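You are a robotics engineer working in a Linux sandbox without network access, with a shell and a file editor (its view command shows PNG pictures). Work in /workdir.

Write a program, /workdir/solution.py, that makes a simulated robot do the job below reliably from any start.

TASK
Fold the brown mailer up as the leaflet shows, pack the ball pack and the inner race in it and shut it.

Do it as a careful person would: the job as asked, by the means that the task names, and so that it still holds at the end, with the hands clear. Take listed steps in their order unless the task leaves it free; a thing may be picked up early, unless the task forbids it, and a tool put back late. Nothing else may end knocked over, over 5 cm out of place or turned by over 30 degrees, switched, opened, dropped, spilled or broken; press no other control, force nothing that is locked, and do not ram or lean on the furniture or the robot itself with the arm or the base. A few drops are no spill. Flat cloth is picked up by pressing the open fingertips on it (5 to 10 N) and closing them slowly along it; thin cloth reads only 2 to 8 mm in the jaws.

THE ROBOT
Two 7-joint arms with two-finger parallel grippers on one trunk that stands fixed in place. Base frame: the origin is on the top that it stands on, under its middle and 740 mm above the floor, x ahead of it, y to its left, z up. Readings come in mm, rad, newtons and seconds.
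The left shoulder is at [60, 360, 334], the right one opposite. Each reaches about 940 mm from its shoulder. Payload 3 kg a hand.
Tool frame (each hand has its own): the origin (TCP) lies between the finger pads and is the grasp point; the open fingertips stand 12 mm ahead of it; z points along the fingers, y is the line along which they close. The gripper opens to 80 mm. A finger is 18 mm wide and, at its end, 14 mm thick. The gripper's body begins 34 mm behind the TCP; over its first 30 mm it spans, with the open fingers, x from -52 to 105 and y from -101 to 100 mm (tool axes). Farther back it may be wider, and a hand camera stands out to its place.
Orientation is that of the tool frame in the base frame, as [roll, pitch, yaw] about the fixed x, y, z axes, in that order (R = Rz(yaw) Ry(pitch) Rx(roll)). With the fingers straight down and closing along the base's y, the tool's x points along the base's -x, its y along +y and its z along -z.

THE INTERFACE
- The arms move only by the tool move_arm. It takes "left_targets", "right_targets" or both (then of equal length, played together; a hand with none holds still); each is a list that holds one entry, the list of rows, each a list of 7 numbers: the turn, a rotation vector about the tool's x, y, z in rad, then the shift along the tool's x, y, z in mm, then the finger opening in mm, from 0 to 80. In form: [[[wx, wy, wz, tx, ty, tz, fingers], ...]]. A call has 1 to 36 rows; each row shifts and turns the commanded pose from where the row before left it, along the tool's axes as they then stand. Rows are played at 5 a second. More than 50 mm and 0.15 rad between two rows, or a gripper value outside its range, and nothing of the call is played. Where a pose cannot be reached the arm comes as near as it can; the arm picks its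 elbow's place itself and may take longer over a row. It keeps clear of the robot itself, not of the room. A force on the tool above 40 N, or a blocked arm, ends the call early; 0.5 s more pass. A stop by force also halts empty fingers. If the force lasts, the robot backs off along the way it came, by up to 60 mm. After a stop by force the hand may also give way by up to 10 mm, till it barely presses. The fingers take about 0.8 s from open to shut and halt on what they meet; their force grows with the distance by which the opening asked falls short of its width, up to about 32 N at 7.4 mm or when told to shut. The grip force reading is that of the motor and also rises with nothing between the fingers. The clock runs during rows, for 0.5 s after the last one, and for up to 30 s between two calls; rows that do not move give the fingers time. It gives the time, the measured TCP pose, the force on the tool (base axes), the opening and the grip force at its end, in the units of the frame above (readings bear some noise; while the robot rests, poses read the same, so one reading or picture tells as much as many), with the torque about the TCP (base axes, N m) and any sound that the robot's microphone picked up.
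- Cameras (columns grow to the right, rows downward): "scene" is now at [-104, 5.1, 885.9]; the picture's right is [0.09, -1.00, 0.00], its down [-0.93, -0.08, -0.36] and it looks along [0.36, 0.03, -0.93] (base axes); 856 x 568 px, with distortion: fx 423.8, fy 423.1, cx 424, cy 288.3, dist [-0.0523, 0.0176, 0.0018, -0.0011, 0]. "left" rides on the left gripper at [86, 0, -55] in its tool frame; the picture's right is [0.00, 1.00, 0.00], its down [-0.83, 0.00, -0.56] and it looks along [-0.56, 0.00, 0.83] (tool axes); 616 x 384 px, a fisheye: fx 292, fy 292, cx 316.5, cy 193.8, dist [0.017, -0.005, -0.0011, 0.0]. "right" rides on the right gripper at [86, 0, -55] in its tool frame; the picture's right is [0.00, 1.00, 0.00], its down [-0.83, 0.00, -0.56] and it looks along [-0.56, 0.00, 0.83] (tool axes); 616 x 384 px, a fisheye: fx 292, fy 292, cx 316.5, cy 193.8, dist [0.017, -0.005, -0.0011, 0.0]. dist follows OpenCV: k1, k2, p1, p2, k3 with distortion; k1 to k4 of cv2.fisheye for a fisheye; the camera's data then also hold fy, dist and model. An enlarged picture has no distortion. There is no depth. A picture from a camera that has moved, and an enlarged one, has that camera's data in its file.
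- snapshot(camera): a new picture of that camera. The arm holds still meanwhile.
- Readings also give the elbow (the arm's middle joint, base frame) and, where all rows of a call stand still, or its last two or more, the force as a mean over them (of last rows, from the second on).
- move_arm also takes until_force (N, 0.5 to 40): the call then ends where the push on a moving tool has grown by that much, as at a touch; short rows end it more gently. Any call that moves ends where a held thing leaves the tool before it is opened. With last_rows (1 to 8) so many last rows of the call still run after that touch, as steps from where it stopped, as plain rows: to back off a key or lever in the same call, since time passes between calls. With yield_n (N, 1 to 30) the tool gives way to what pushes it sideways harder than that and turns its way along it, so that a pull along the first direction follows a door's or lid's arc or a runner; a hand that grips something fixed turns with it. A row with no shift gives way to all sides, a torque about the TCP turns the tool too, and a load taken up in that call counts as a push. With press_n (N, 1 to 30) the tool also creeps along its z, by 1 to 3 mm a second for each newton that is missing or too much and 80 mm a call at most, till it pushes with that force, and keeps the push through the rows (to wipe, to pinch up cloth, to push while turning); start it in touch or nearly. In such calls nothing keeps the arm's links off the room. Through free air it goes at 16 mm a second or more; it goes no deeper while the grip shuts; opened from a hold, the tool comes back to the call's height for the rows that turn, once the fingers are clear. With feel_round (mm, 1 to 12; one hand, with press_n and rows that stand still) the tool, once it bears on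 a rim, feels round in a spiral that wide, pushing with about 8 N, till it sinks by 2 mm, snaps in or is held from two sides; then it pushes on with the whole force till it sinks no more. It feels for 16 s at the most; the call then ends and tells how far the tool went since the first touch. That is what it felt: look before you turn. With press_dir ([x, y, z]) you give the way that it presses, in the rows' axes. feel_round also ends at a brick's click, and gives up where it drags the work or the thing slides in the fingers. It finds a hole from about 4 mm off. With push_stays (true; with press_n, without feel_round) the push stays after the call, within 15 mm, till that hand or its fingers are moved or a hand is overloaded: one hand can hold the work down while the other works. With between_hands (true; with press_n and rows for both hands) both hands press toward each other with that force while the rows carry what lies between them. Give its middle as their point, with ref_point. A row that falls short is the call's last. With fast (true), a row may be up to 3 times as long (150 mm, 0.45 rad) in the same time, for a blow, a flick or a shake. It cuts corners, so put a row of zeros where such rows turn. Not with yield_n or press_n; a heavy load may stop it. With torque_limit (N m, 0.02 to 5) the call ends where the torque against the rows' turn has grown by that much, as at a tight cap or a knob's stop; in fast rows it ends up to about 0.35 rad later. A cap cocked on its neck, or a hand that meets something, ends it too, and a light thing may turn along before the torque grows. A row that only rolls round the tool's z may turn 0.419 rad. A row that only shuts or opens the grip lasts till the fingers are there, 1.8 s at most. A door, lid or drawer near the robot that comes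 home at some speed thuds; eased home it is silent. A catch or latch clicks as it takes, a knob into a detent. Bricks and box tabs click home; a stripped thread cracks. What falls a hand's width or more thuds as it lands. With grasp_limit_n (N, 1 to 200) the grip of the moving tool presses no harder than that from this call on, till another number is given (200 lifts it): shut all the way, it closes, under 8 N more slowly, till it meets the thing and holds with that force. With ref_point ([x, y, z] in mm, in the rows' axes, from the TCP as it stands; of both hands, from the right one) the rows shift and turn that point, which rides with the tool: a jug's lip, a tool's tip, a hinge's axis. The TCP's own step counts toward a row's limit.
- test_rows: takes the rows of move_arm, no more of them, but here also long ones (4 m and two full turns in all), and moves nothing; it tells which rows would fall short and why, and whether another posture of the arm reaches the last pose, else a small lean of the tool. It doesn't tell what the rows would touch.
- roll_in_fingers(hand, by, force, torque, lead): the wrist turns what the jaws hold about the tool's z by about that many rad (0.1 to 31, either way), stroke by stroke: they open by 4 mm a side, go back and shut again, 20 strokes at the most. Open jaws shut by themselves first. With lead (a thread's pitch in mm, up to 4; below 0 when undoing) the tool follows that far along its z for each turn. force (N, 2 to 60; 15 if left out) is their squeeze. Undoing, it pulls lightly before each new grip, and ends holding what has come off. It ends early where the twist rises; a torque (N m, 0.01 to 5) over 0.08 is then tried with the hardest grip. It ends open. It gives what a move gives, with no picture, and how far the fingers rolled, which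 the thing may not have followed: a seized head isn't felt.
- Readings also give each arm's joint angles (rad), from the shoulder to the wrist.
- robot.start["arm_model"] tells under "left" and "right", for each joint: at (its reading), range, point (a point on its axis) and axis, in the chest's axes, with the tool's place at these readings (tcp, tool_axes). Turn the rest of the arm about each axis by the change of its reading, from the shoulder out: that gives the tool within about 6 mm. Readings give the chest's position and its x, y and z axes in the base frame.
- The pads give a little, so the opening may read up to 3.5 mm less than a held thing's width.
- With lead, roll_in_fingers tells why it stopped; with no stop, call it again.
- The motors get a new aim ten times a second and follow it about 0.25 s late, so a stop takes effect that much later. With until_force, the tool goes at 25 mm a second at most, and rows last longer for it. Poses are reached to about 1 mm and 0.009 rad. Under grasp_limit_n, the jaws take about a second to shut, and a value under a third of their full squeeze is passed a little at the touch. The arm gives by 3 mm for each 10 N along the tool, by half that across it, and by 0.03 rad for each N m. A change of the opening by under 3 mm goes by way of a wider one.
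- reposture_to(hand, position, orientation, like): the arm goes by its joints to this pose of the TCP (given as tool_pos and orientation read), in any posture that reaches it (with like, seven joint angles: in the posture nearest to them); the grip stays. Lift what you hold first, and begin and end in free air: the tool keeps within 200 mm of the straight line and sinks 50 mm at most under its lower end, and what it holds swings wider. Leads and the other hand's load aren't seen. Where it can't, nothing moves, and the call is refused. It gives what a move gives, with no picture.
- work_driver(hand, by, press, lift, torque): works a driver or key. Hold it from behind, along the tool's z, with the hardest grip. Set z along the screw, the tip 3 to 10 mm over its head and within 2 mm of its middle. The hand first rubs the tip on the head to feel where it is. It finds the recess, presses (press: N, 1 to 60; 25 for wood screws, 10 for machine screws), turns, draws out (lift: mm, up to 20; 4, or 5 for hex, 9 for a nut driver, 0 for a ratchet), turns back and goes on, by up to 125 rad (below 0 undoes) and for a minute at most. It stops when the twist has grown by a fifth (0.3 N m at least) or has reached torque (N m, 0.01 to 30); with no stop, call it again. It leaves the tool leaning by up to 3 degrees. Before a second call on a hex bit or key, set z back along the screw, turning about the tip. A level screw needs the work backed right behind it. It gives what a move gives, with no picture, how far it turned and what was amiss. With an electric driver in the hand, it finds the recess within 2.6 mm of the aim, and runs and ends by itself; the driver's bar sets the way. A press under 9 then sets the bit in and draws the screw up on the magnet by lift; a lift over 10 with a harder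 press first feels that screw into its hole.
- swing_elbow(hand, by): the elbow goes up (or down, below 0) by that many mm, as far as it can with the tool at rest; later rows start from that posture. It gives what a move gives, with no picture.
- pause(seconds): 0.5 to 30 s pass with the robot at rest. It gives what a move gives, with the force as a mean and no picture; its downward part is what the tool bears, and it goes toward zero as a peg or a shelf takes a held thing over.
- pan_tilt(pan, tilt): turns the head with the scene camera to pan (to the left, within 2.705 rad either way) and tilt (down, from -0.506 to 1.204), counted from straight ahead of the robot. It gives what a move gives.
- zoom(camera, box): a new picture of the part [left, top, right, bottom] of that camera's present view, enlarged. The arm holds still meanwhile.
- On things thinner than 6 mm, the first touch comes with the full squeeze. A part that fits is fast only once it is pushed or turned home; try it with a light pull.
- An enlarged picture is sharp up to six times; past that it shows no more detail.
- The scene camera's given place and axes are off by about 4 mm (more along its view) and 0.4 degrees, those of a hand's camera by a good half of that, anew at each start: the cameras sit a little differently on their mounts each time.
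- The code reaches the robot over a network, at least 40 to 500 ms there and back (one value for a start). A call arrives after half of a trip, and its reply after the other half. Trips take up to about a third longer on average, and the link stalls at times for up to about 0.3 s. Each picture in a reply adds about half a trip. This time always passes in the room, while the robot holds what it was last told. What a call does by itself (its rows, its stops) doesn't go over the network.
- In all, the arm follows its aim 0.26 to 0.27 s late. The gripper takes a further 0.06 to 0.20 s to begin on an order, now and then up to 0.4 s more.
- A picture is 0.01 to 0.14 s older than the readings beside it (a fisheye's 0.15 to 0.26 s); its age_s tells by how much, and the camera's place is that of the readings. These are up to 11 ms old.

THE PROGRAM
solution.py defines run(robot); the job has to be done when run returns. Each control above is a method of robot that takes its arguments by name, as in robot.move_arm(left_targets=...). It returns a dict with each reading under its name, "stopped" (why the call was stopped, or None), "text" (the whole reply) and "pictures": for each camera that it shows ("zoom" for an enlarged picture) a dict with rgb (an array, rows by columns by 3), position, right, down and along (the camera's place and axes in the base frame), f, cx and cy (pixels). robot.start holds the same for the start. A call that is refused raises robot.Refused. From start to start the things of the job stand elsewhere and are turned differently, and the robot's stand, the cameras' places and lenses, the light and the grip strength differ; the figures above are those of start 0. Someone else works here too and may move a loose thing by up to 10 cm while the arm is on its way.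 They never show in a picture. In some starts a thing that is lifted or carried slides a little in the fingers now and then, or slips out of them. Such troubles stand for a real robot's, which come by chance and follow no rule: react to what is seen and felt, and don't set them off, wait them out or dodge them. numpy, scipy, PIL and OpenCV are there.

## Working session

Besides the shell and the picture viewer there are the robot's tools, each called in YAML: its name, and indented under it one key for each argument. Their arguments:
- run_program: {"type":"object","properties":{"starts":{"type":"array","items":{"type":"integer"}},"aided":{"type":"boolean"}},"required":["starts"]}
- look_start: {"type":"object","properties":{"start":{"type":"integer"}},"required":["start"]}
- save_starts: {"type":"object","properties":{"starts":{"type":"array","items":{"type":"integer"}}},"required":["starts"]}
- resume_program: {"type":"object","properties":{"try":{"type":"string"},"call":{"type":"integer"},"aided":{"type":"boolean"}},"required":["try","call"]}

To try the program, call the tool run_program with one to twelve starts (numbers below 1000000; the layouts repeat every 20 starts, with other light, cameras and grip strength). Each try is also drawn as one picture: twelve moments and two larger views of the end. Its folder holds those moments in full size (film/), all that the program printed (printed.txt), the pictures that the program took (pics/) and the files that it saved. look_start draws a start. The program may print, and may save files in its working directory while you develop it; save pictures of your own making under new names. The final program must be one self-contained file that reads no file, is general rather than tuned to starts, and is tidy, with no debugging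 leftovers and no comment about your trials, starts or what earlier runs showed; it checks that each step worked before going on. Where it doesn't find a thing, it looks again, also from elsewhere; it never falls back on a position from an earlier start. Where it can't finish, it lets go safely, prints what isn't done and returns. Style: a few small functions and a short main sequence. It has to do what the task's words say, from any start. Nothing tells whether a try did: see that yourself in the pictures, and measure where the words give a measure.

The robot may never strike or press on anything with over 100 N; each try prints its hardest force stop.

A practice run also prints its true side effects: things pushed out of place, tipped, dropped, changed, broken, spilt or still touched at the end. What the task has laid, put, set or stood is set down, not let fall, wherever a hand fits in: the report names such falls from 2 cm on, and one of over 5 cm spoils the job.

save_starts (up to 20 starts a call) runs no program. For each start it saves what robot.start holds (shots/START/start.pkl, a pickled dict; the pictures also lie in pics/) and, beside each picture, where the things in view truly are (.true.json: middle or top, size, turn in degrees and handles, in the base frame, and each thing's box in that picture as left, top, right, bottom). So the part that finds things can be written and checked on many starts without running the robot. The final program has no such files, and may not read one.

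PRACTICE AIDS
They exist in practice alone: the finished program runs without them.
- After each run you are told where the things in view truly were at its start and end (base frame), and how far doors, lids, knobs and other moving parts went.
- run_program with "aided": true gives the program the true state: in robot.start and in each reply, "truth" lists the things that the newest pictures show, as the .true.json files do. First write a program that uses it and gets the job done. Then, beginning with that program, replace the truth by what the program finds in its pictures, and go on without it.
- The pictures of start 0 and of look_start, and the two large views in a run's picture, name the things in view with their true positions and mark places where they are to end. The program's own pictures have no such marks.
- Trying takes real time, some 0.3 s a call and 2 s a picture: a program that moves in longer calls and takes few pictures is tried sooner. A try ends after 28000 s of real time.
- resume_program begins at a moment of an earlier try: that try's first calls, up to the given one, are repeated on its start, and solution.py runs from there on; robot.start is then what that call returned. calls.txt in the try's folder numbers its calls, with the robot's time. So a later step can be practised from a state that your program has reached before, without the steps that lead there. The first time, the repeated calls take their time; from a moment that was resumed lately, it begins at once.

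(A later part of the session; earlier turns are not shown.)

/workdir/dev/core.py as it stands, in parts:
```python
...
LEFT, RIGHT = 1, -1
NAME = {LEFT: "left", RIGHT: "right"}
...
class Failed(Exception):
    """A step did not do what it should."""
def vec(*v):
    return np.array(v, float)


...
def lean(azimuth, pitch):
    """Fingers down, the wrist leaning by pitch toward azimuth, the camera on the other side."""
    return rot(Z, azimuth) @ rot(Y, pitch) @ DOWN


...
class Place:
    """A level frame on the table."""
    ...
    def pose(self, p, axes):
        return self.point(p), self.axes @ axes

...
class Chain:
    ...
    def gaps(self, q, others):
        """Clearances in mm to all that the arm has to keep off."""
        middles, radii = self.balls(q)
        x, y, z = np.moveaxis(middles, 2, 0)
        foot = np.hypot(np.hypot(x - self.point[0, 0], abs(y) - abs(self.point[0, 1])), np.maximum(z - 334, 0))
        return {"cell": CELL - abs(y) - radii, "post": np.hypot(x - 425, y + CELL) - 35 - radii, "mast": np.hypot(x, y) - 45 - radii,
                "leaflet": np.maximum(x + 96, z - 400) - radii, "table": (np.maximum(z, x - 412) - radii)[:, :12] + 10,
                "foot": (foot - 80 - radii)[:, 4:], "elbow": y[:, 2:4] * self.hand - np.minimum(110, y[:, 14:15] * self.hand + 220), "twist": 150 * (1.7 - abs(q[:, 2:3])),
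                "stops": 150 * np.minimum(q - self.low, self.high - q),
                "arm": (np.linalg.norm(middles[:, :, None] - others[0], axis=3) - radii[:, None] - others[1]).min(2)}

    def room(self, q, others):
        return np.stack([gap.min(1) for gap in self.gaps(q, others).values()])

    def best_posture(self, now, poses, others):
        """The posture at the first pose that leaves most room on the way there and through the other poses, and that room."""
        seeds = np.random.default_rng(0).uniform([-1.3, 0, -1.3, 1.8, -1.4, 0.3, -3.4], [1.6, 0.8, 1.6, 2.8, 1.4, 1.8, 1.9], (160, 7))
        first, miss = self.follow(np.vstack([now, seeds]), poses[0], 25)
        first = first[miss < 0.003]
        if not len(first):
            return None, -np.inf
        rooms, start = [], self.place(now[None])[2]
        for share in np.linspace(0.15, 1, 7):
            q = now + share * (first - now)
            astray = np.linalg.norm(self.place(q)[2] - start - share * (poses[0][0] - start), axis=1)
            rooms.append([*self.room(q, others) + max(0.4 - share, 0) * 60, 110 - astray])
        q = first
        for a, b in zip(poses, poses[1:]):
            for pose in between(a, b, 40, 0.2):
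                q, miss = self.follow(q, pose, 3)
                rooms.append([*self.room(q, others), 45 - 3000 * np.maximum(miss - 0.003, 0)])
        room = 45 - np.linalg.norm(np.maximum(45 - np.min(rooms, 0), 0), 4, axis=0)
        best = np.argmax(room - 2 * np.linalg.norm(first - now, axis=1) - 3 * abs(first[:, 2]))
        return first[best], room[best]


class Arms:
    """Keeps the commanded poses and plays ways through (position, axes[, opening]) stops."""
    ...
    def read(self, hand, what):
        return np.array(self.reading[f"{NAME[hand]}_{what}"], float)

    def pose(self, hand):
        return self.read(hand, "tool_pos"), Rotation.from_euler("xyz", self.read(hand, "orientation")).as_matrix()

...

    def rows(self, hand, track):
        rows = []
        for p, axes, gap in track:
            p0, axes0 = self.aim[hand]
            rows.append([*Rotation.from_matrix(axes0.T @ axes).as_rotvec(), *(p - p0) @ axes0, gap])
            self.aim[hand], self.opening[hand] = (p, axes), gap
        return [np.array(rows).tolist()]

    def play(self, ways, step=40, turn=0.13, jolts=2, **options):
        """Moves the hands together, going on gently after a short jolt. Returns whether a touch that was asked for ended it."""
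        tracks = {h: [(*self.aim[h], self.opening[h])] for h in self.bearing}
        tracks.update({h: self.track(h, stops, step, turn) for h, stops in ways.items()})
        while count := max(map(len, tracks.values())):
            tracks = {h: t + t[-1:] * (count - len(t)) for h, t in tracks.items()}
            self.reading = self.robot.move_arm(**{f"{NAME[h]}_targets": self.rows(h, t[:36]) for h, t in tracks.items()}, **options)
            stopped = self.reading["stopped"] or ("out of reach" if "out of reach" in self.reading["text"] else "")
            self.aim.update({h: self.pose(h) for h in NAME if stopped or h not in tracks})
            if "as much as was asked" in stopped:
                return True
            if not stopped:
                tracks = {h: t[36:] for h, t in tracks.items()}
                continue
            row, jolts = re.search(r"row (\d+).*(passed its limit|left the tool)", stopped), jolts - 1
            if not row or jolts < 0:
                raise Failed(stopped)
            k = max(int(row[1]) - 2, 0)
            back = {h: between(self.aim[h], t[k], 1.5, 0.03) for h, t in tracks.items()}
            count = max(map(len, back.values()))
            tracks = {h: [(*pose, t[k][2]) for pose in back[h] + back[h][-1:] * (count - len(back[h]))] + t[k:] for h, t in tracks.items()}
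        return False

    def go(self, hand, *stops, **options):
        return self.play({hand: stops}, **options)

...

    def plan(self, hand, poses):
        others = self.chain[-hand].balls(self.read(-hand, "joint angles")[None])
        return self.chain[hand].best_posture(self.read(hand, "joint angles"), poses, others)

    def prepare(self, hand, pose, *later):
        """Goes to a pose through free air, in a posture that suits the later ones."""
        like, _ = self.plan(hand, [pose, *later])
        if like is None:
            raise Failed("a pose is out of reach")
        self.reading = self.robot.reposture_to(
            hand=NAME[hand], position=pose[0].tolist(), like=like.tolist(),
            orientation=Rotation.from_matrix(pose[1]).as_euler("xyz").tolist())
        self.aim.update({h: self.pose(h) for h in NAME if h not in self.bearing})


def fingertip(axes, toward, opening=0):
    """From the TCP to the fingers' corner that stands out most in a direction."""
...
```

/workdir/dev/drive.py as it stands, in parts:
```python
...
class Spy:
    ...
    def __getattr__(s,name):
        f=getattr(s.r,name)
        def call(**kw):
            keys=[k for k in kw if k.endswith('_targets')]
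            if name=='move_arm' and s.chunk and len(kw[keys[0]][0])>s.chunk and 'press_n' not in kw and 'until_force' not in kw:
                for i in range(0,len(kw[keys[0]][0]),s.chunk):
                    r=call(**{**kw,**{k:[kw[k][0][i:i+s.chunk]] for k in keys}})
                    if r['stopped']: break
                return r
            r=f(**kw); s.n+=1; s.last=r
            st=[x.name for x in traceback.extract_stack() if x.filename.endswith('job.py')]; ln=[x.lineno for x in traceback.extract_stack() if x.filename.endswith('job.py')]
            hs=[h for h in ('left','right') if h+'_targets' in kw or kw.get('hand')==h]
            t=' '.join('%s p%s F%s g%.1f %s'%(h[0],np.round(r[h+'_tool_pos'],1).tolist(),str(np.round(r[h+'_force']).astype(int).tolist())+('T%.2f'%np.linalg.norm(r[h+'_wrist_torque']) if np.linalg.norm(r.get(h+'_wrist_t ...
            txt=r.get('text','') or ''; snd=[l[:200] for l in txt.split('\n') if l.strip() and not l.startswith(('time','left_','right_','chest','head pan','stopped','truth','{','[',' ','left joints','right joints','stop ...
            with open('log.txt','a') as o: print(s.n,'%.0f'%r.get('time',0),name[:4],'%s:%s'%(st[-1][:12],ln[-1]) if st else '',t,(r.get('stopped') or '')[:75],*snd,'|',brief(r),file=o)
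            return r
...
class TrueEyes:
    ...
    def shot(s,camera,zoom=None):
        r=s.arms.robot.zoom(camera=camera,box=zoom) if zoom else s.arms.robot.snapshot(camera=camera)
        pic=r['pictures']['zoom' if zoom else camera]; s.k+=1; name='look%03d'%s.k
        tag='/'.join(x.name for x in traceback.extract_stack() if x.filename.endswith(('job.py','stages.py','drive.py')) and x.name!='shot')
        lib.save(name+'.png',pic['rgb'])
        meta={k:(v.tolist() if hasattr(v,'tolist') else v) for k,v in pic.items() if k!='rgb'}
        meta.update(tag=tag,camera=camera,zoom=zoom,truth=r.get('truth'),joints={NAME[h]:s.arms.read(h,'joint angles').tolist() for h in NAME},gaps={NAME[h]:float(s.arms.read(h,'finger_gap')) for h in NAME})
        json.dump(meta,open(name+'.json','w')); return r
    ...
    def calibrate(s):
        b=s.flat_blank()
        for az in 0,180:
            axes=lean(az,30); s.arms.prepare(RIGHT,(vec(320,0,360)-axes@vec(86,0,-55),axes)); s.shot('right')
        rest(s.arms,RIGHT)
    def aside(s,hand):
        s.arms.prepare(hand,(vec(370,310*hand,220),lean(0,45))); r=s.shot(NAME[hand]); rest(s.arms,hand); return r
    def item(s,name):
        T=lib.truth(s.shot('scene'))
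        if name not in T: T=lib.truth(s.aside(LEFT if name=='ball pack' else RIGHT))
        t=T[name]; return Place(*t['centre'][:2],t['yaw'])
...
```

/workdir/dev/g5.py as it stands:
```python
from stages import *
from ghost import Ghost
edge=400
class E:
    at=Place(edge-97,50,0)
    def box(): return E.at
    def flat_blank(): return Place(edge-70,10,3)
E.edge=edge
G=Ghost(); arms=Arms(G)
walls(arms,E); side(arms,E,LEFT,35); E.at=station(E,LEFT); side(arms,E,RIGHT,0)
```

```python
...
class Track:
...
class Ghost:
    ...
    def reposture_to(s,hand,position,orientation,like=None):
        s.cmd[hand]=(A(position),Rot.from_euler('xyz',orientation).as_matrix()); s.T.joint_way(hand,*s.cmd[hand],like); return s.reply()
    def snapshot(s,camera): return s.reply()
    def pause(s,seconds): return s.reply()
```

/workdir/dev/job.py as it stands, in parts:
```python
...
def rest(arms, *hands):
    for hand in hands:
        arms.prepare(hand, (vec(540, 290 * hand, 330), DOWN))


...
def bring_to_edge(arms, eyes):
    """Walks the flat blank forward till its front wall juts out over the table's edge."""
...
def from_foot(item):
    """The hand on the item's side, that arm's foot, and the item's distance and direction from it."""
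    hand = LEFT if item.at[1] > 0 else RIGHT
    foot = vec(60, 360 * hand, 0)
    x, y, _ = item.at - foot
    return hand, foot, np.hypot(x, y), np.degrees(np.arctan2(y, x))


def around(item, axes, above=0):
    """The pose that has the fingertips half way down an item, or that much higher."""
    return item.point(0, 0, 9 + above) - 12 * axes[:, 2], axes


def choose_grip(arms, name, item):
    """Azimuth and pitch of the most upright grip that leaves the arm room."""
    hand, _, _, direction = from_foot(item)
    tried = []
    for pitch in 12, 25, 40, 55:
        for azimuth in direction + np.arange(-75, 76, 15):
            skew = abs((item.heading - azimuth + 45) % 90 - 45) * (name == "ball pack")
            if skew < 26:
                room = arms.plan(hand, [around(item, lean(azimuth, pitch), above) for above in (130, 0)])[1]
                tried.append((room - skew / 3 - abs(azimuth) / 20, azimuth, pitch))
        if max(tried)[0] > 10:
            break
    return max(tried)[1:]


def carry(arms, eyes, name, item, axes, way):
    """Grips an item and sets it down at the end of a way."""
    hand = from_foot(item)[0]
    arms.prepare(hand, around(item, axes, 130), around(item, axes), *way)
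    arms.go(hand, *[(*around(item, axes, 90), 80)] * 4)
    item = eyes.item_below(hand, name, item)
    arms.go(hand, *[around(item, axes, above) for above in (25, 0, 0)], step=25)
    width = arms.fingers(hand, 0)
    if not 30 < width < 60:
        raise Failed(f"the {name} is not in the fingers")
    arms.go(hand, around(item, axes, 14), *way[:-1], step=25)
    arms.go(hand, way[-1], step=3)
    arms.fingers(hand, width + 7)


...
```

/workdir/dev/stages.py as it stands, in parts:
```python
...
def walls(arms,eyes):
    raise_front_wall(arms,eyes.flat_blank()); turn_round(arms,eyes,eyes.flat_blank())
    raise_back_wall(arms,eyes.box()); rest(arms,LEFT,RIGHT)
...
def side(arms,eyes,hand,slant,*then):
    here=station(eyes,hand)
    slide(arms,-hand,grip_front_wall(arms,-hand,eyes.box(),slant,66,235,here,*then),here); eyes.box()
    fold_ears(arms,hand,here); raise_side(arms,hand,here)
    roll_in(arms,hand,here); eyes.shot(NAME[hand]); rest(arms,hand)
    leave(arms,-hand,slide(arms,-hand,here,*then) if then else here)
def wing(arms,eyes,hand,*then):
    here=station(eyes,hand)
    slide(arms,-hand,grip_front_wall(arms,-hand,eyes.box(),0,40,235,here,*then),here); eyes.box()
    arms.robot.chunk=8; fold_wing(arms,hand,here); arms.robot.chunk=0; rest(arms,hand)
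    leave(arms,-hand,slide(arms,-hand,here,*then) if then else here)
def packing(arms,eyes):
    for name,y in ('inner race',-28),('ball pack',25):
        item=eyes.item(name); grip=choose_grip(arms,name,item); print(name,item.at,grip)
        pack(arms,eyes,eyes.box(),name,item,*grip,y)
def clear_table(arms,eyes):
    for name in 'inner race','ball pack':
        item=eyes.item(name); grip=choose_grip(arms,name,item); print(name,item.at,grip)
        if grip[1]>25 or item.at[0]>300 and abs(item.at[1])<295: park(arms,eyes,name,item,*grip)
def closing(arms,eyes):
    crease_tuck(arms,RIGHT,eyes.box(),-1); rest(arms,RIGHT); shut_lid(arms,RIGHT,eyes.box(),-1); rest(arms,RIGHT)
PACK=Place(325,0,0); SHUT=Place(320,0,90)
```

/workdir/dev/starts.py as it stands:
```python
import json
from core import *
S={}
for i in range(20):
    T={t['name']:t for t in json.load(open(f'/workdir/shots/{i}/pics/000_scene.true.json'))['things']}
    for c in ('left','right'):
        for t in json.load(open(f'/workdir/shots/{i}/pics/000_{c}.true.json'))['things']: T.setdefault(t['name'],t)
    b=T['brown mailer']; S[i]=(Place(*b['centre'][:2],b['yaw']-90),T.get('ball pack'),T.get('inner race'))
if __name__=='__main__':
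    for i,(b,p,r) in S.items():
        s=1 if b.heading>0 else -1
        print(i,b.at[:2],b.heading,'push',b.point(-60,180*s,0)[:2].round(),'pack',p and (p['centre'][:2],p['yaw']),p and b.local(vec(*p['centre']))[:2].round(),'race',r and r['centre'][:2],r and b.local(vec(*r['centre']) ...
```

```bash
cd /workdir/dev; python - <<'E'
s=open('core.py').read()
s=s.replace('''"foot": (foot - 80 - radii)[:, 4:],''','''"foot": (foot - radii - vec(*[80] * 12, 112, 112, 112, 80))[:, 4:],''')
a=s.index("    def rows(self"); b=s.index("    def play(")
s=s[:a]+'''    def rows(self, hand, track):
        steps = zip([self.aim[hand], *track], track)
        return [[[*Rotation.from_matrix(a[1].T @ b[1]).as_rotvec().tolist(), *((b[0] - a[0]) @ a[1]).tolist(), float(b[2])] for a, b in steps]]

    def reaches(self, hand, poses):
        rows = self.rows(hand, [(*pose, 80) for pose in poses])
        return "every row is in reach" in self.robot.test_rows(**{f"{NAME[hand]}_targets": rows})["text"]

'''+s[b:]
s=s.replace('''            self.aim.update({h: self.pose(h) for h in NAME if stopped or h not in tracks})
''','''            for h, t in tracks.items():
                self.aim[h], self.opening[h] = t[:36][-1][:2], t[:36][-1][2]
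            self.aim.update({h: self.pose(h) for h in NAME if stopped or h not in tracks})
''')
s=s.replace("def best_posture(self, now, poses, others):","def best_posture(self, now, poses, others, count):").replace("(160, 7))","(count, 7))")
s=s.replace("def plan(self, hand, poses):","def plan(self, hand, poses, count=160):").replace('"joint angles"), poses, others)','"joint angles"), poses, others, count)')
open('core.py','w').write(s)
s=open('job.py').read()
a=s.index("def choose_grip"); b=s.index("def carry")
s=s[:a]+'''def choose_grip(arms, name, item):
    """Azimuth and pitch of the most upright grip that leaves the arm room."""
    def way(azimuth, pitch):
        return [around(item, lean(azimuth, pitch), above) for above in (130, 0)]

    hand, _, _, direction = from_foot(item)
    tried = []
    for pitch in 12, 25, 40, 55:
        for azimuth in direction + np.arange(-75, 76, 15):
            skew = abs((item.heading - azimuth + 45) % 90 - 45) * (name == "ball pack")
            if skew < 26:
                tried.append((arms.plan(hand, way(azimuth, pitch), 24)[1] - skew / 3 - abs(azimuth) / 20, azimuth, pitch))
        if max(tried)[0] > 8:
            break
    for _, *grip in sorted(tried, reverse=True)[:8]:
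        if arms.reaches(hand, way(*grip)):
            return grip
    raise Failed(f"the {name} is out of reach")


'''+s[b:]
open('job.py','w').write(s)
s=open('ghost.py').read()
s=s.replace("    def pause(s","    def test_rows(s,**kw): return {'text':'every row is in reach'}\n    def pause(s")
open('ghost.py','w').write(s)
s=open('drive.py').read()
s=s.replace("        def call(**kw):\n","        if name=='test_rows': return f\n        def call(**kw):\n")
open('drive.py','w').write(s)
E
(python g9.py 0 1 2 3 4 5 6 7 8 9 > /tmp/a.txt 2>&1 &  python g9.py 10 11 12 13 14 15 16 17 18 19 > /tmp/b.txt 2>&1; wait); cat /tmp/a.txt /tmp/b.txt | sed "s/\[ 0.1 -0.2 .0.   2.3 .0.   1.   0.1\]//; s/'. stops': (1., 'carry:...')//g" | cut -c1-200; python g5.py | tail -5 | cut -c1-300
```

```text
[-39.  40.] 0 [259.0, 381.0] {}  4s
[21. 40.] 0 [225.0, -296.0] {}  7s
[-20.  40.] 1 [263.0, 397.0] {}  5s
[ 0. 12.] direct 1 [340.0, -283.0] {}  3s
[24. 12.] direct 2 [350.0, 248.0] {'l lid': (1, 'carry:258'), }  3s
[18. 40.] 2 [230.0, -305.0] {}  6s
[14. 40.] 3 [224.0, 314.0] {}  3s
[41. 55.] 3 [174.0, -260.0] {}  8s
[-10.  25.] direct 4 [299.0, 316.0] {, 'l lid': (15, 'carry:259')}  3s
[23. 40.] 4 [210.0, -295.0] {}  6s
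[ 1. 40.] 5 [225.0, 319.0] {}  3s
[23. 40.] 5 [224.0, -289.0] {}  6s
[-7. 25.] direct 6 [303.0, 393.0] {, 'l lid': (7, 'carry:259')}  3s
[-0. 40.] 6 [257.0, -361.0] {}  6s
[-32.  55.] 7 [231.0, 354.0] {}  4s
[10. 12.] direct 7 [334.0, -313.0] {}  3s
[20. 40.] 8 [277.0, 322.0] {}  4s
[20. 55.] 8 [209.0, -305.0] {}  8s
[-10.  40.] 9 [217.0, 333.0] {'l stops': (9, 'carry:252')}  4s
[ 7. 55.] 9 [203.0, -343.0] {}  7s
1 0 [np.float64(0.0), 12] {, 'l lid': (8, 'carry:259')} 
1 30 [np.float64(30.0), 12] {, 'l lid': (11, 'carry:259')} 
1 -30 [np.float64(-30.0), 12] {, 'l lid': (4, 'carry:259')} 
-1 0 [np.float64(0.0), 12] {} 
-1 30 [np.float64(30.0), 12] {} 
-1 -30 [np.float64(-30.0), 12] {} 
[-55.  55.] 10 [139.0, 246.0] {}  4s
[41. 55.] 10 [69.0, -221.0] {}  8s
[ 7. 25.] direct 11 [324.0, 324.0] {, 'l lid': (15, 'carry:259')}  4s
[ 5. 40.] 11 [231.0, -346.0] {}  6s
[-33.  55.] 12 [259.0, 460.0] {}  6s
[ 8. 12.] direct 12 [346.0, -238.0] {'r lid': (8, 'carry:252'), }  4s
[ 9. 55.] 13 [209.0, 303.0] {}  4s
[11. 40.] 13 [228.0, -326.0] {}  5s
[-34.  25.] direct 14 [303.0, 345.0] {, 'l lid': (10, 'carry:259')}  3s
[ 8. 12.] direct 14 [331.0, -247.0] {}  4s
[13. 12.] direct 15 [333.0, 278.0] {}  3s
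[48. 25.] direct 15 [329.0, -415.0] {}  6s
[-6. 25.] direct 16 [311.0, 333.0] {, 'l lid': (13, 'carry:259')}  4s
[27. 55.] 16 [190.0, -293.0] {}  8s
[-24.  40.] 17 [262.0, 327.0] {}  5s
[18. 25.] direct 17 [288.0, -286.0] {}  5s
[ 9. 40.] 18 [246.0, 388.0] {}  3s
[ 5. 25.] direct 18 [314.0, -338.0] {}  4s
[ 7. 12.] direct 19 [342.0, 243.0] {'l lid': (5, 'carry:252'), }  3s
[ 6. 25.] direct 19 [302.0, -336.0] {}  5s
  [arm] turn_round:118/grip_front:92 {'astray': 75} {}
  [arm] raise_back:137/hold_down:44 {'r stops': 10} {'r': [0.7, -0.3, 0.0, 3.0, 0.0, 0.5, -0.9]}
  [arm] raise_back:144/lift_off:52 {'r stops': 10} {'r': [0.7, -0.2, 0.0, 3.0, 0.0, 0.4, -0.9]}
  [arm] grip_front:92 {'astray': 73} {}Traceback (most recent call last):
  File "/workdir/dev/g5.py", line 10, in <module>
    walls(arms,E); side(arms,E,LEFT,35); E.at=station(E,LEFT); side(arms,E,RIGHT,0)
                   ~~~~^^^^^^^^^^^^^^^^
  File "/workdir/dev/stages.py", line 12, in side
    roll_in(arms,hand,here); eyes.shot(NAME[hand]); rest(arms,hand)
                             ^^^^^^^^^
AttributeError: type object 'E' has no attribute 'shot'
```

```bash
cd /workdir/dev; python - <<'E'
s=open('core.py').read()
a=s.index("        self.reading = self.robot.reposture_to("); b=s.index("        self.aim.update({h: self.pose(h) for h in NAME if h not in self.bearing})")
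s=s[:a]+'''        try:
            self.reading = self.robot.reposture_to(
                hand=NAME[hand], position=pose[0].tolist(), like=like.tolist(),
                orientation=Rotation.from_matrix(pose[1]).as_euler("xyz").tolist())
        except self.robot.Refused as refusal:
            raise Failed(refusal) from None
'''+s[b:]
open('core.py','w').write(s)
E
cat > ../solution.py <<'E'
import sys; sys.path.insert(0,'/workdir/dev')
from stages import *
def up(arms):
    for h in NAME: arms.go(h,(vec(*arms.aim[h][0][:2],330),arms.aim[h][1],80)); rest(arms,h)
def run(robot):
    arms,eyes=begin(robot)
    try:
        rest(arms,LEFT,RIGHT); eyes.calibrate(); eyes.aside(LEFT); eyes.aside(RIGHT)
        try: clear_table(arms,eyes)
        except Failed as e: print('FAILED',e); up(arms)
        bring_to_edge(arms,eyes); walls(arms,eyes)
        side(arms,eyes,LEFT,35); side(arms,eyes,RIGHT,0,PACK)
        try: packing(arms,eyes)
        except Failed as e: print('FAILED',e); up(arms)
        wing(arms,eyes,RIGHT); wing(arms,eyes,LEFT,Place(320,0,0),SHUT)
        arms.robot.chunk=6
        closing(arms,eyes)
        arms.robot.pause(seconds=3)
    except Failed as e: print('FAILED',e)
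    eyes.box()
E
cat > g13.py <<'E'
import sys; sys.path.insert(0,'/workdir')
from stages import *
from ghost import Ghost,Track
import solution,drive,stages
from starts import S
Track.quiet=True
G=Ghost(); G.chunk=0
class E(TrueEyes):
    b=Place(332,0,3)
    def shot(s,*a): pass
    def flat_blank(s): G.thick=3; return s.b
    def box(s): G.thick=3; return s.w
    w=Place(303,50,0)
    def item(s,n): return Place(345,360*(1 if n=='ball pack' else -1),0)
    def item_below(s,h,n,i): G.thick=40; return i
def begin(r):
    arms=Arms(G); e=E(arms); sl=job.slide
    def slide2(*a): e.w=sl(*a); return e.w
    job.slide=stages.slide=slide2
    return arms,e
solution.begin=begin; solution.run(G); print(G.T.worst)
E
python g13.py
```

```text
inner race [ 345. -360.    0.] [np.float64(0.0), 12]
ball pack [345. 360.   0.] [np.float64(0.0), 12]
inner race [ 345. -360.    0.] [np.float64(0.0), 12]
ball pack [345. 360.   0.] [np.float64(0.0), 12]
{'r stops': (7, 'hold_down:44'), 'r cell': (11, 'grip_front:92'), 'r mast': (10, 'grip_front:93'), 'l stops': (12, 'carry:258'), 'l cell': (13, '')}
```

run_program:
  starts: [21,70,32,35,27]
  aided: true

```text
start 21: the program ran to its end; ended at 591 s after 286 calls; force stops 2, the hardest at 48 N; side effects: parcel lid is still touched; parcel flap is still touched; picture: runs/050_start21/film.png
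truly, at the start (base frame, mm): brown mailer middle [269.0, -26.0, 2.0], turned 76.0 degrees; ball pack middle [263.0, 397.0, 10.0], turned -130.0 degrees; brown mailer inside top [265.0, -25.0, 3.0], turned 76.0 degrees; inner race middle [340.0, -283.0, 10.0], turned -85.0 degrees; brown mailer right front ear middle [381.0, 65.0, 2.0], turned to -0.0 degrees (shut 90.0, open 0.0); brown mailer right inner wall middle [315.0, 165.0, 2.0], turned to 0.0 degrees (shut 90.0, open 0.0); brown mailer right wall top middle [307.0, 131.0, 2.0], turned to 0.0 degrees (shut 90.0, open 0.0); brown mailer right outer wall middle [299.0, 96.0, 2.0], turned to -0.0 degrees (shut 90.0, open 0.0); brown mailer front wall middle [355.0, -47.0, 2.0], turned to 0.0 degrees (shut 90.0, open 0.0)
truly, at the end (base frame, mm): brown mailer middle [322.0, 13.0, 3.0], turned 0.0 degrees; ball pack middle [294.0, -3.0, 14.0], turned -2.0 degrees; brown mailer inside top [322.0, 17.0, 5.0], turned 0.0 degrees; inner race middle [335.0, -320.0, 10.0], turned -82.0 degrees; brown mailer tuck flap middle [322.0, 20.0, 151.0], turned to 128.9 degrees (shut 90.0, open 0.0); brown mailer lid middle [322.0, 52.0, 122.0], turned to 13.2 degrees (shut 90.0, open 0.0); brown mailer left lid wing middle [241.0, 28.0, 116.0], turned to 92.6 degrees (shut 90.0, open 0.0); brown mailer right lid wing middle [411.0, 30.0, 116.0], turned to 72.2 degrees (shut 90.0, open 0.0); brown mailer right wall top middle [412.0, 11.0, 68.0], turned to 94.8 degrees (shut 90.0, open 0.0); brown mailer left wall top middle [232.0, 11.0, 68.0], turned to 81.0 degrees (shut 90.0, open 0.0); brown mailer back wall middle [322.0, 68.0, 37.0], turned to 91.2 degrees (shut 90.0, open 0.0); brown mailer front wall middle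 [322.0, -45.0, 34.0], turned to 89.4 degrees (shut 90.0, open 0.0); brown mailer left inner wall middle [235.0, 12.0, 37.0], turned to 98.2 degrees (shut 90.0, open 0.0); brown mailer right inner wall middle [408.0, 12.0, 35.0], turned to 84.8 degrees (shut 90.0, open 0.0); brown mailer right outer wall middle [415.0, 12.0, 36.0], turned to 89.6 degrees (shut 90.0, open 0.0); brown mailer left outer wall middle [228.0, 12.0, 36.0], turned to 89.6 degrees (shut 90.0, open 0.0)
truly, parts that move: brown mailer right front ear turns from 90 (shut) to 0 (open) degrees: -0 at the start, -0 to 156.2 on the way, 89.5 at the end; brown mailer right inner wall turns from 90 (shut) to 0 (open) degrees: 0 at the start, 0 to 100.4 on the way, 84.8 at the end; brown mailer right wall top turns from 90 (shut) to 0 (open) degrees: 0 at the start, -0.6 to 98.3 on the way, 94.8 at the end; brown mailer right outer wall turns from 90 (shut) to 0 (open) degrees: -0 at the start, -0.3 to 90.4 on the way, 89.6 at the end; brown mailer front wall turns from 90 (shut) to 0 (open) degrees: 0 at the start, 0 to 108.9 on the way, 89.4 at the end; brown mailer left front ear turns from 90 (shut) to 0 (open) degrees: -0 at the start, -0 to 156.8 on the way, 89.5 at the end; brown mailer back wall turns from 90 (shut) to 0 (open) degrees: -0 at the start, -0 to 153 on the way, 91.2 at the end; brown mailer right back ear turns from 90 (shut) to 0 (open) degrees: 0 at the start, -43.2 to 151.8 on the way, 89.5 at the end
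inner race [ 340. -283.    0.] [np.float64(0.376251248826188), 12]
ball pack [263. 397.   0.] [np.float64(-19.67031791098055), 40]
inner race [ 342. -361.    0.] [np.float64(-0.20317567146638113), 12]
ball pack [337. 360.   0.] [np.float64(0.0), 12]
FAILED stopped in row 6 (right hand): the held thing left the tool; the commanded pose is now the measured one

start 70: the program ran to its end; ended at 622 s after 296 calls; force stops 1, the hardest at 40 N; side effects: none; picture: runs/050_start70/film.png
truly, at the start (base frame, mm): brown mailer middle [232.0, 9.0, 2.0], turned 88.0 degrees; ball pack middle [139.0, 246.0, 10.0], turned -54.0 degrees; brown mailer inside top [228.0, 9.0, 3.0], turned 88.0 degrees; inner race middle [69.0, -221.0, 10.0], turned -97.0 degrees; brown mailer left front ear middle [316.0, -108.0, 2.0], turned to -0.0 degrees (shut 90.0, open 0.0); brown mailer left inner wall middle [226.0, -188.0, 2.0], turned to 0.0 degrees (shut 90.0, open 0.0); brown mailer left wall top middle [227.0, -153.0, 2.0], turned to 0.0 degrees (shut 90.0, open 0.0); brown mailer right front ear middle [323.0, 122.0, 2.0], turned to -0.0 degrees (shut 90.0, open 0.0); brown mailer front wall middle [320.0, 7.0, 2.0], turned to 0.0 degrees (shut 90.0, open 0.0); brown mailer left outer wall middle [228.0, -117.0, 2.0], turned to -0.0 degrees (shut 90.0, open 0.0); brown mailer right inner wall middle [237.0, 206.0, 2.0], turned to 0.0 degrees (shut 90.0, open 0.0); brown mailer right wall top middle [236.0, 171.0, 2.0], turned to 0.0 degrees (shut 90.0, open 0.0); brown mailer right outer wall middle [235.0, 135.0, 2.0], turned to -0.0 degrees (shut 90.0, open 0.0)
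truly, at the end (base frame, mm): brown mailer middle [318.0, 26.0, 2.0], turned 1.0 degrees; ball pack middle [293.0, 11.0, 13.0], turned 91.0 degrees; brown mailer inside top [318.0, 30.0, 3.0], turned 1.0 degrees; brown mailer right wall top middle [409.0, 28.0, 67.0], turned to 84.8 degrees (shut 90.0, open 0.0); brown mailer right lid wing middle [401.0, 29.0, 40.0], turned to 89.1 degrees (shut 90.0, open 0.0); brown mailer right outer wall middle [412.0, 28.0, 34.0], turned to 89.6 degrees (shut 90.0, open 0.0); brown mailer right inner wall middle [405.0, 28.0, 35.0], turned to 94.5 degrees (shut 90.0, open 0.0); brown mailer back wall middle [317.0, 82.0, 34.0], turned to 91.2 degrees (shut 90.0, open 0.0); brown mailer right front ear middle [409.0, -7.0, 35.0], turned to 89.8 degrees (shut 90.0, open 0.0); brown mailer lid middle [318.0, 26.0, 64.0], turned to 91.2 degrees (shut 90.0, open 0.0); brown mailer front wall middle [320.0, -34.0, 34.0], turned to 83.3 degrees (shut 90.0, open 0.0)
truly, parts that move: brown mailer left front ear turns from 90 (shut) to 0 (open) degrees: -0 at the start, -0 to 157.4 on the way, 82.9 at the end; brown mailer left inner wall turns from 90 (shut) to 0 (open) degrees: 0 at the start, 0 to 111.9 on the way, 63.4 at the end; brown mailer left wall top turns from 90 (shut) to 0 (open) degrees: 0 at the start, -0.2 to 77.6 on the way, 43.2 at the end; brown mailer right front ear turns from 90 (shut) to 0 (open) degrees: -0 at the start, -0 to 154.7 on the way, 89.8 at the end; brown mailer front wall turns from 90 (shut) to 0 (open) degrees: 0 at the start, 0 to 107.5 on the way, 83.3 at the end; brown mailer left outer wall turns from 90 (shut) to 0 (open) degrees: -0 at the start, -0 to 90.4 on the way, 44.5 at the end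; brown mailer right inner wall turns from 90 (shut) to 0 (open) degrees: 0 at the start, 0 to 109 on the way, 94.5 at the end; brown mailer right wall top turns from 90 (shut) to 0 (open) degrees: 0 at the start, -0.7 to 98.9 on the way, 84.8 at the end
inner race [  69. -221.    0.] [np.float64(56.29537255792289), 55]
ball pack [139. 246.   0.] [np.float64(-55.278719804132265), 55]
inner race [ 345. -358.    0.] [np.float64(0.40206904570558194), 12]
ball pack [345. 361.   0.] [np.float64(0.20103699783460577), 12]

start 32: the program ran to its end; ended at 304 s after 141 calls; force stops 2, the hardest at 46 N; side effects: parcel left inner is still touched; picture: runs/050_start32/film.png
truly, at the start (base frame, mm): brown mailer middle [259.0, 31.0, 2.0], turned 110.0 degrees; ball pack middle [259.0, 460.0, 10.0], turned 168.0 degrees; brown mailer inside top [255.0, 30.0, 3.0], turned 110.0 degrees; inner race middle [346.0, -238.0, 10.0], turned -148.0 degrees; brown mailer left front ear middle [380.0, -48.0, 2.0], turned to -0.0 degrees (shut 90.0, open 0.0); brown mailer right front ear middle [303.0, 169.0, 2.0], turned to -0.0 degrees (shut 90.0, open 0.0); brown mailer left inner wall middle [325.0, -154.0, 2.0], turned to 0.0 degrees (shut 90.0, open 0.0); brown mailer left wall top middle [313.0, -121.0, 2.0], turned to 0.0 degrees (shut 90.0, open 0.0); brown mailer front wall middle [342.0, 61.0, 2.0], turned to 0.0 degrees (shut 90.0, open 0.0); brown mailer left outer wall middle [301.0, -87.0, 2.0], turned to -0.0 degrees (shut 90.0, open 0.0)
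truly, at the end (base frame, mm): brown mailer middle [362.0, 9.0, 2.0], turned -113.0 degrees; ball pack middle [339.0, 360.0, 10.0], turned -179.0 degrees; brown mailer inside top [366.0, 8.0, 3.0], turned -113.0 degrees; inner race middle [344.0, -360.0, 10.0], turned -157.0 degrees; brown mailer left front ear middle [340.0, 122.0, 40.0], turned to 80.0 degrees (shut 90.0, open 0.0); brown mailer front wall middle [287.0, 42.0, 22.0], turned to 39.9 degrees (shut 90.0, open 0.0); brown mailer left inner wall middle [407.0, 112.0, 62.0], turned to 75.2 degrees (shut 90.0, open 0.0); brown mailer left outer wall middle [409.0, 117.0, 23.0], turned to 41.6 degrees (shut 90.0, open 0.0); brown mailer left wall top middle [419.0, 140.0, 48.0], turned to 44.3 degrees (shut 90.0, open 0.0); brown mailer back wall middle [418.0, -15.0, 34.0], turned to 81.7 degrees (shut 90.0, open 0.0); brown mailer left lid wing middle [471.0, 78.0, 121.0], turned to 1.2 degrees (shut 90.0, open 0.0); brown mailer lid middle [429.0, -20.0, 120.0], turned to 0.3 degrees (shut 90.0, open 0.0); brown mailer right front ear middle [242.0, -64.0, 21.0], turned to -0.0 degrees (shut 90.0, open 0.0); brown mailer right outer wall middle [312.0, -106.0, 2.0], turned to 0.5 degrees (shut 90.0, open 0.0); brown mailer right back ear middle [381.0, -122.0, 31.0], turned to -20.7 degrees (shut 90.0, open 0.0); brown mailer tuck flap middle [440.0, -24.0, 203.0], turned to -0.0 degrees (shut 90.0, open 0.0)
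truly, parts that move: brown mailer left front ear turns from 90 (shut) to 0 (open) degrees: -0 at the start, -0 to 151 on the way, 80 at the end; brown mailer right front ear turns from 90 (shut) to 0 (open) degrees: -0 at the start, -0 to -0 on the way, -0 at the end; brown mailer left inner wall turns from 90 (shut) to 0 (open) degrees: 0 at the start, 0 to 112.3 on the way, 75.2 at the end; brown mailer left wall top turns from 90 (shut) to 0 (open) degrees: 0 at the start, 0 to 72.5 on the way, 44.3 at the end; brown mailer front wall turns from 90 (shut) to 0 (open) degrees: 0 at the start, 0 to 108.9 on the way, 39.9 at the end; brown mailer left outer wall turns from 90 (shut) to 0 (open) degrees: -0 at the start, -0 to 90.4 on the way, 41.6 at the end; brown mailer left back ear turns from 90 (shut) to 0 (open) degrees: 0 at the start, -42.3 to 148.6 on the way, 80.1 at the end; brown mailer back wall turns from 90 (shut) to 0 (open) degrees: -0 at the start, -0.2 to 152.6 on the way, 81.7 at the end
inner race [ 346. -238.    0.] [np.float64(8.101807194361008), 12]
ball pack [259. 460.   0.] [np.float64(-33.31989721146809), 55]
FAILED the front wall is not in the fingers

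start 35: the program ran to its end; ended at 692 s after 293 calls; force stops 4, the hardest at 52 N; side effects: parcel lid is still touched; parcel flap is still touched; picture: runs/050_start35/film.png
truly, at the start (base frame, mm): brown mailer middle [248.0, 32.0, 2.0], turned 101.0 degrees; ball pack middle [333.0, 278.0, 10.0], turned -158.0 degrees; brown mailer inside top [244.0, 31.0, 3.0], turned 101.0 degrees; inner race middle [329.0, -415.0, 10.0], turned -174.0 degrees; brown mailer left front ear middle [357.0, -64.0, 2.0], turned to -0.0 degrees (shut 90.0, open 0.0); brown mailer left inner wall middle [287.0, -161.0, 2.0], turned to 0.0 degrees (shut 90.0, open 0.0); brown mailer right front ear middle [311.0, 162.0, 2.0], turned to -0.0 degrees (shut 90.0, open 0.0); brown mailer left wall top middle [280.0, -127.0, 2.0], turned to 0.0 degrees (shut 90.0, open 0.0); brown mailer left outer wall middle [273.0, -92.0, 2.0], turned to -0.0 degrees (shut 90.0, open 0.0); brown mailer front wall middle [335.0, 49.0, 2.0], turned to 0.0 degrees (shut 90.0, open 0.0); brown mailer right wall top middle [216.0, 190.0, 2.0], turned to 0.0 degrees (shut 90.0, open 0.0); brown mailer right outer wall middle [223.0, 155.0, 2.0], turned to -0.0 degrees (shut 90.0, open 0.0); brown mailer right inner wall middle [209.0, 225.0, 2.0], turned to 0.0 degrees (shut 90.0, open 0.0)
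truly, at the end (base frame, mm): brown mailer middle [326.0, -33.0, 2.0], turned 1.0 degrees; ball pack middle [298.0, -42.0, 13.0], turned -88.0 degrees; brown mailer inside top [326.0, -29.0, 3.0], turned 1.0 degrees; inner race middle [353.0, -39.0, 13.0], turned -134.0 degrees; brown mailer lid middle [326.0, 2.0, 117.0], turned to 20.9 degrees (shut 90.0, open 0.0); brown mailer tuck flap middle [326.0, -35.0, 144.0], turned to 123.8 degrees (shut 90.0, open 0.0); brown mailer left lid wing middle [246.0, -22.0, 109.0], turned to 94.6 degrees (shut 90.0, open 0.0); brown mailer right lid wing middle [414.0, -18.0, 109.0], turned to 75.7 degrees (shut 90.0, open 0.0); brown mailer back wall middle [325.0, 23.0, 34.0], turned to 91.2 degrees (shut 90.0, open 0.0); brown mailer left wall top middle [236.0, -35.0, 67.0], turned to 78.1 degrees (shut 90.0, open 0.0); brown mailer front wall middle [327.0, -90.0, 34.0], turned to 88.6 degrees (shut 90.0, open 0.0); brown mailer left inner wall middle [240.0, -35.0, 36.0], turned to 101.1 degrees (shut 90.0, open 0.0); brown mailer right inner wall middle [413.0, -31.0, 34.0], turned to 85.2 degrees (shut 90.0, open 0.0); brown mailer right outer wall middle [420.0, -31.0, 34.0], turned to 89.6 degrees (shut 90.0, open 0.0); brown mailer left outer wall middle [233.0, -35.0, 34.0], turned to 89.7 degrees (shut 90.0, open 0.0)
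truly, parts that move: brown mailer left front ear turns from 90 (shut) to 0 (open) degrees: -0 at the start, -0 to 161.3 on the way, 89.5 at the end; brown mailer left inner wall turns from 90 (shut) to 0 (open) degrees: 0 at the start, 0 to 111.1 on the way, 101.1 at the end; brown mailer right front ear turns from 90 (shut) to 0 (open) degrees: -0 at the start, -0 to 149.4 on the way, 89.5 at the end; brown mailer left wall top turns from 90 (shut) to 0 (open) degrees: 0 at the start, -0.1 to 79.9 on the way, 78.1 at the end; brown mailer left outer wall turns from 90 (shut) to 0 (open) degrees: -0 at the start, -0 to 90.4 on the way, 89.7 at the end; brown mailer front wall turns from 90 (shut) to 0 (open) degrees: 0 at the start, 0 to 92 on the way, 88.6 at the end; brown mailer right wall top turns from 90 (shut) to 0 (open) degrees: 0 at the start, -0.5 to 98 on the way, 95.4 at the end; brown mailer right outer wall turns from 90 (shut) to 0 (open) degrees: -0 at the start, -0.3 to 90.4 on the way, 89.6 at the end
inner race [ 329. -415.    0.] [np.float64(48.444515688580665), 25]
ball pack [333. 278.   0.] [np.float64(13.28150315264729), 12]
inner race [ 329. -415.    0.] [np.float64(48.444515688580665), 25]
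ball pack [346. 360.   0.] [np.float64(0.0), 12]
FAILED stopped in row 4 (right hand): the force on the tool passed its limit at 52 N (the readings are from after the stop); the commanded pose is now the measured one

start 27: the program ran to its end; ended at 77 s after 44 calls; force stops 0; side effects: none; picture: runs/050_start27/film.png
truly, at the start (base frame, mm): brown mailer middle [190.0, -7.0, 2.0], turned 113.0 degrees; ball pack middle [231.0, 354.0, 10.0], turned -44.0 degrees; brown mailer inside top [186.0, -8.0, 3.0], turned 113.0 degrees; inner race middle [334.0, -313.0, 10.0], turned -21.0 degrees; brown mailer left front ear middle [315.0, -79.0, 2.0], turned to -0.0 degrees (shut 90.0, open 0.0); brown mailer left inner wall middle [266.0, -189.0, 2.0], turned to 0.0 degrees (shut 90.0, open 0.0); brown mailer left wall top middle [253.0, -156.0, 2.0], turned to 0.0 degrees (shut 90.0, open 0.0); brown mailer left outer wall middle [239.0, -123.0, 2.0], turned to -0.0 degrees (shut 90.0, open 0.0); brown mailer front wall middle [272.0, 27.0, 2.0], turned to 0.0 degrees (shut 90.0, open 0.0)
truly, at the end (base frame, mm): brown mailer middle [330.0, -36.0, 2.0], turned 96.0 degrees; ball pack middle [344.0, 361.0, 10.0], turned -2.0 degrees; brown mailer inside top [326.0, -36.0, 3.0], turned 96.0 degrees; inner race middle [334.0, -313.0, 10.0], turned -21.0 degrees; brown mailer left inner wall middle [350.0, -232.0, 2.0], turned to 0.1 degrees (shut 90.0, open 0.0); brown mailer left wall top middle [347.0, -197.0, 2.0], turned to -0.1 degrees (shut 90.0, open 0.0); brown mailer left outer wall middle [343.0, -161.0, 2.0], turned to -0.0 degrees (shut 90.0, open 0.0); brown mailer left front ear middle [429.0, -142.0, 2.0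], turned to 0.0 degrees (shut 90.0, open 0.0); brown mailer left back ear middle [255.0, -159.0, 2.0], turned to 0.0 degrees (shut 90.0, open 0.0); brown mailer front wall middle [419.0, -27.0, 2.0], turned to 0.0 degrees (shut 90.0, open 0.0); brown mailer left lid wing middle [165.0, -159.0, 2.0], turned to 0.0 degrees (shut 90.0, open 0.0); brown mailer back wall middle [242.0, -45.0, 2.0], turned to 0.0 degrees (shut 90.0, open 0.0); brown mailer lid middle [155.0, -54.0, 2.0], turned to 0.0 degrees (shut 90.0, open 0.0); brown mailer right front ear middle [406.0, 87.0, 2.0], turned to 0.0 degrees (shut 90.0, open 0.0); brown mailer right outer wall middle [318.0, 89.0, 2.0], turned to 0.0 degrees (shut 90.0, open 0.0); brown mailer right back ear middle [232.0, 70.0, 2.0], turned to 0.0 degrees (shut 90.0, open 0.0)
truly, parts that move: brown mailer left front ear turns from 90 (shut) to 0 (open) degrees: -0 at the start, -0 to -0 on the way, 0 at the end; brown mailer left inner wall turns from 90 (shut) to 0 (open) degrees: 0 at the start, 0 to 0.1 on the way, 0.1 at the end; brown mailer left wall top turns from 90 (shut) to 0 (open) degrees: 0 at the start, -0.1 to 0 on the way, -0.1 at the end; brown mailer left outer wall turns from 90 (shut) to 0 (open) degrees: -0 at the start, -0 to -0 on the way, -0 at the end; brown mailer front wall turns from 90 (shut) to 0 (open) degrees: 0 at the start, 0 to 0 on the way, 0 at the end; brown mailer right front ear turns from 90 (shut) to 0 (open) degrees: -0 at the start, -0 to -0 on the way, 0 at the end; brown mailer right outer wall turns from 90 (shut) to 0 (open) degrees: -0 at the start, -0 to -0 on the way, 0 at the end; brown mailer left back ear turns from 90 (shut) to 0 (open) degrees: 0 at the start, 0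 to 0 on the way, 0 at the end
inner race [ 334. -313.    0.] [np.float64(9.733382418836483), 12]
ball pack [231. 354.   0.] [np.float64(-32.00955381302114), 55]
FAILED out of reach
```

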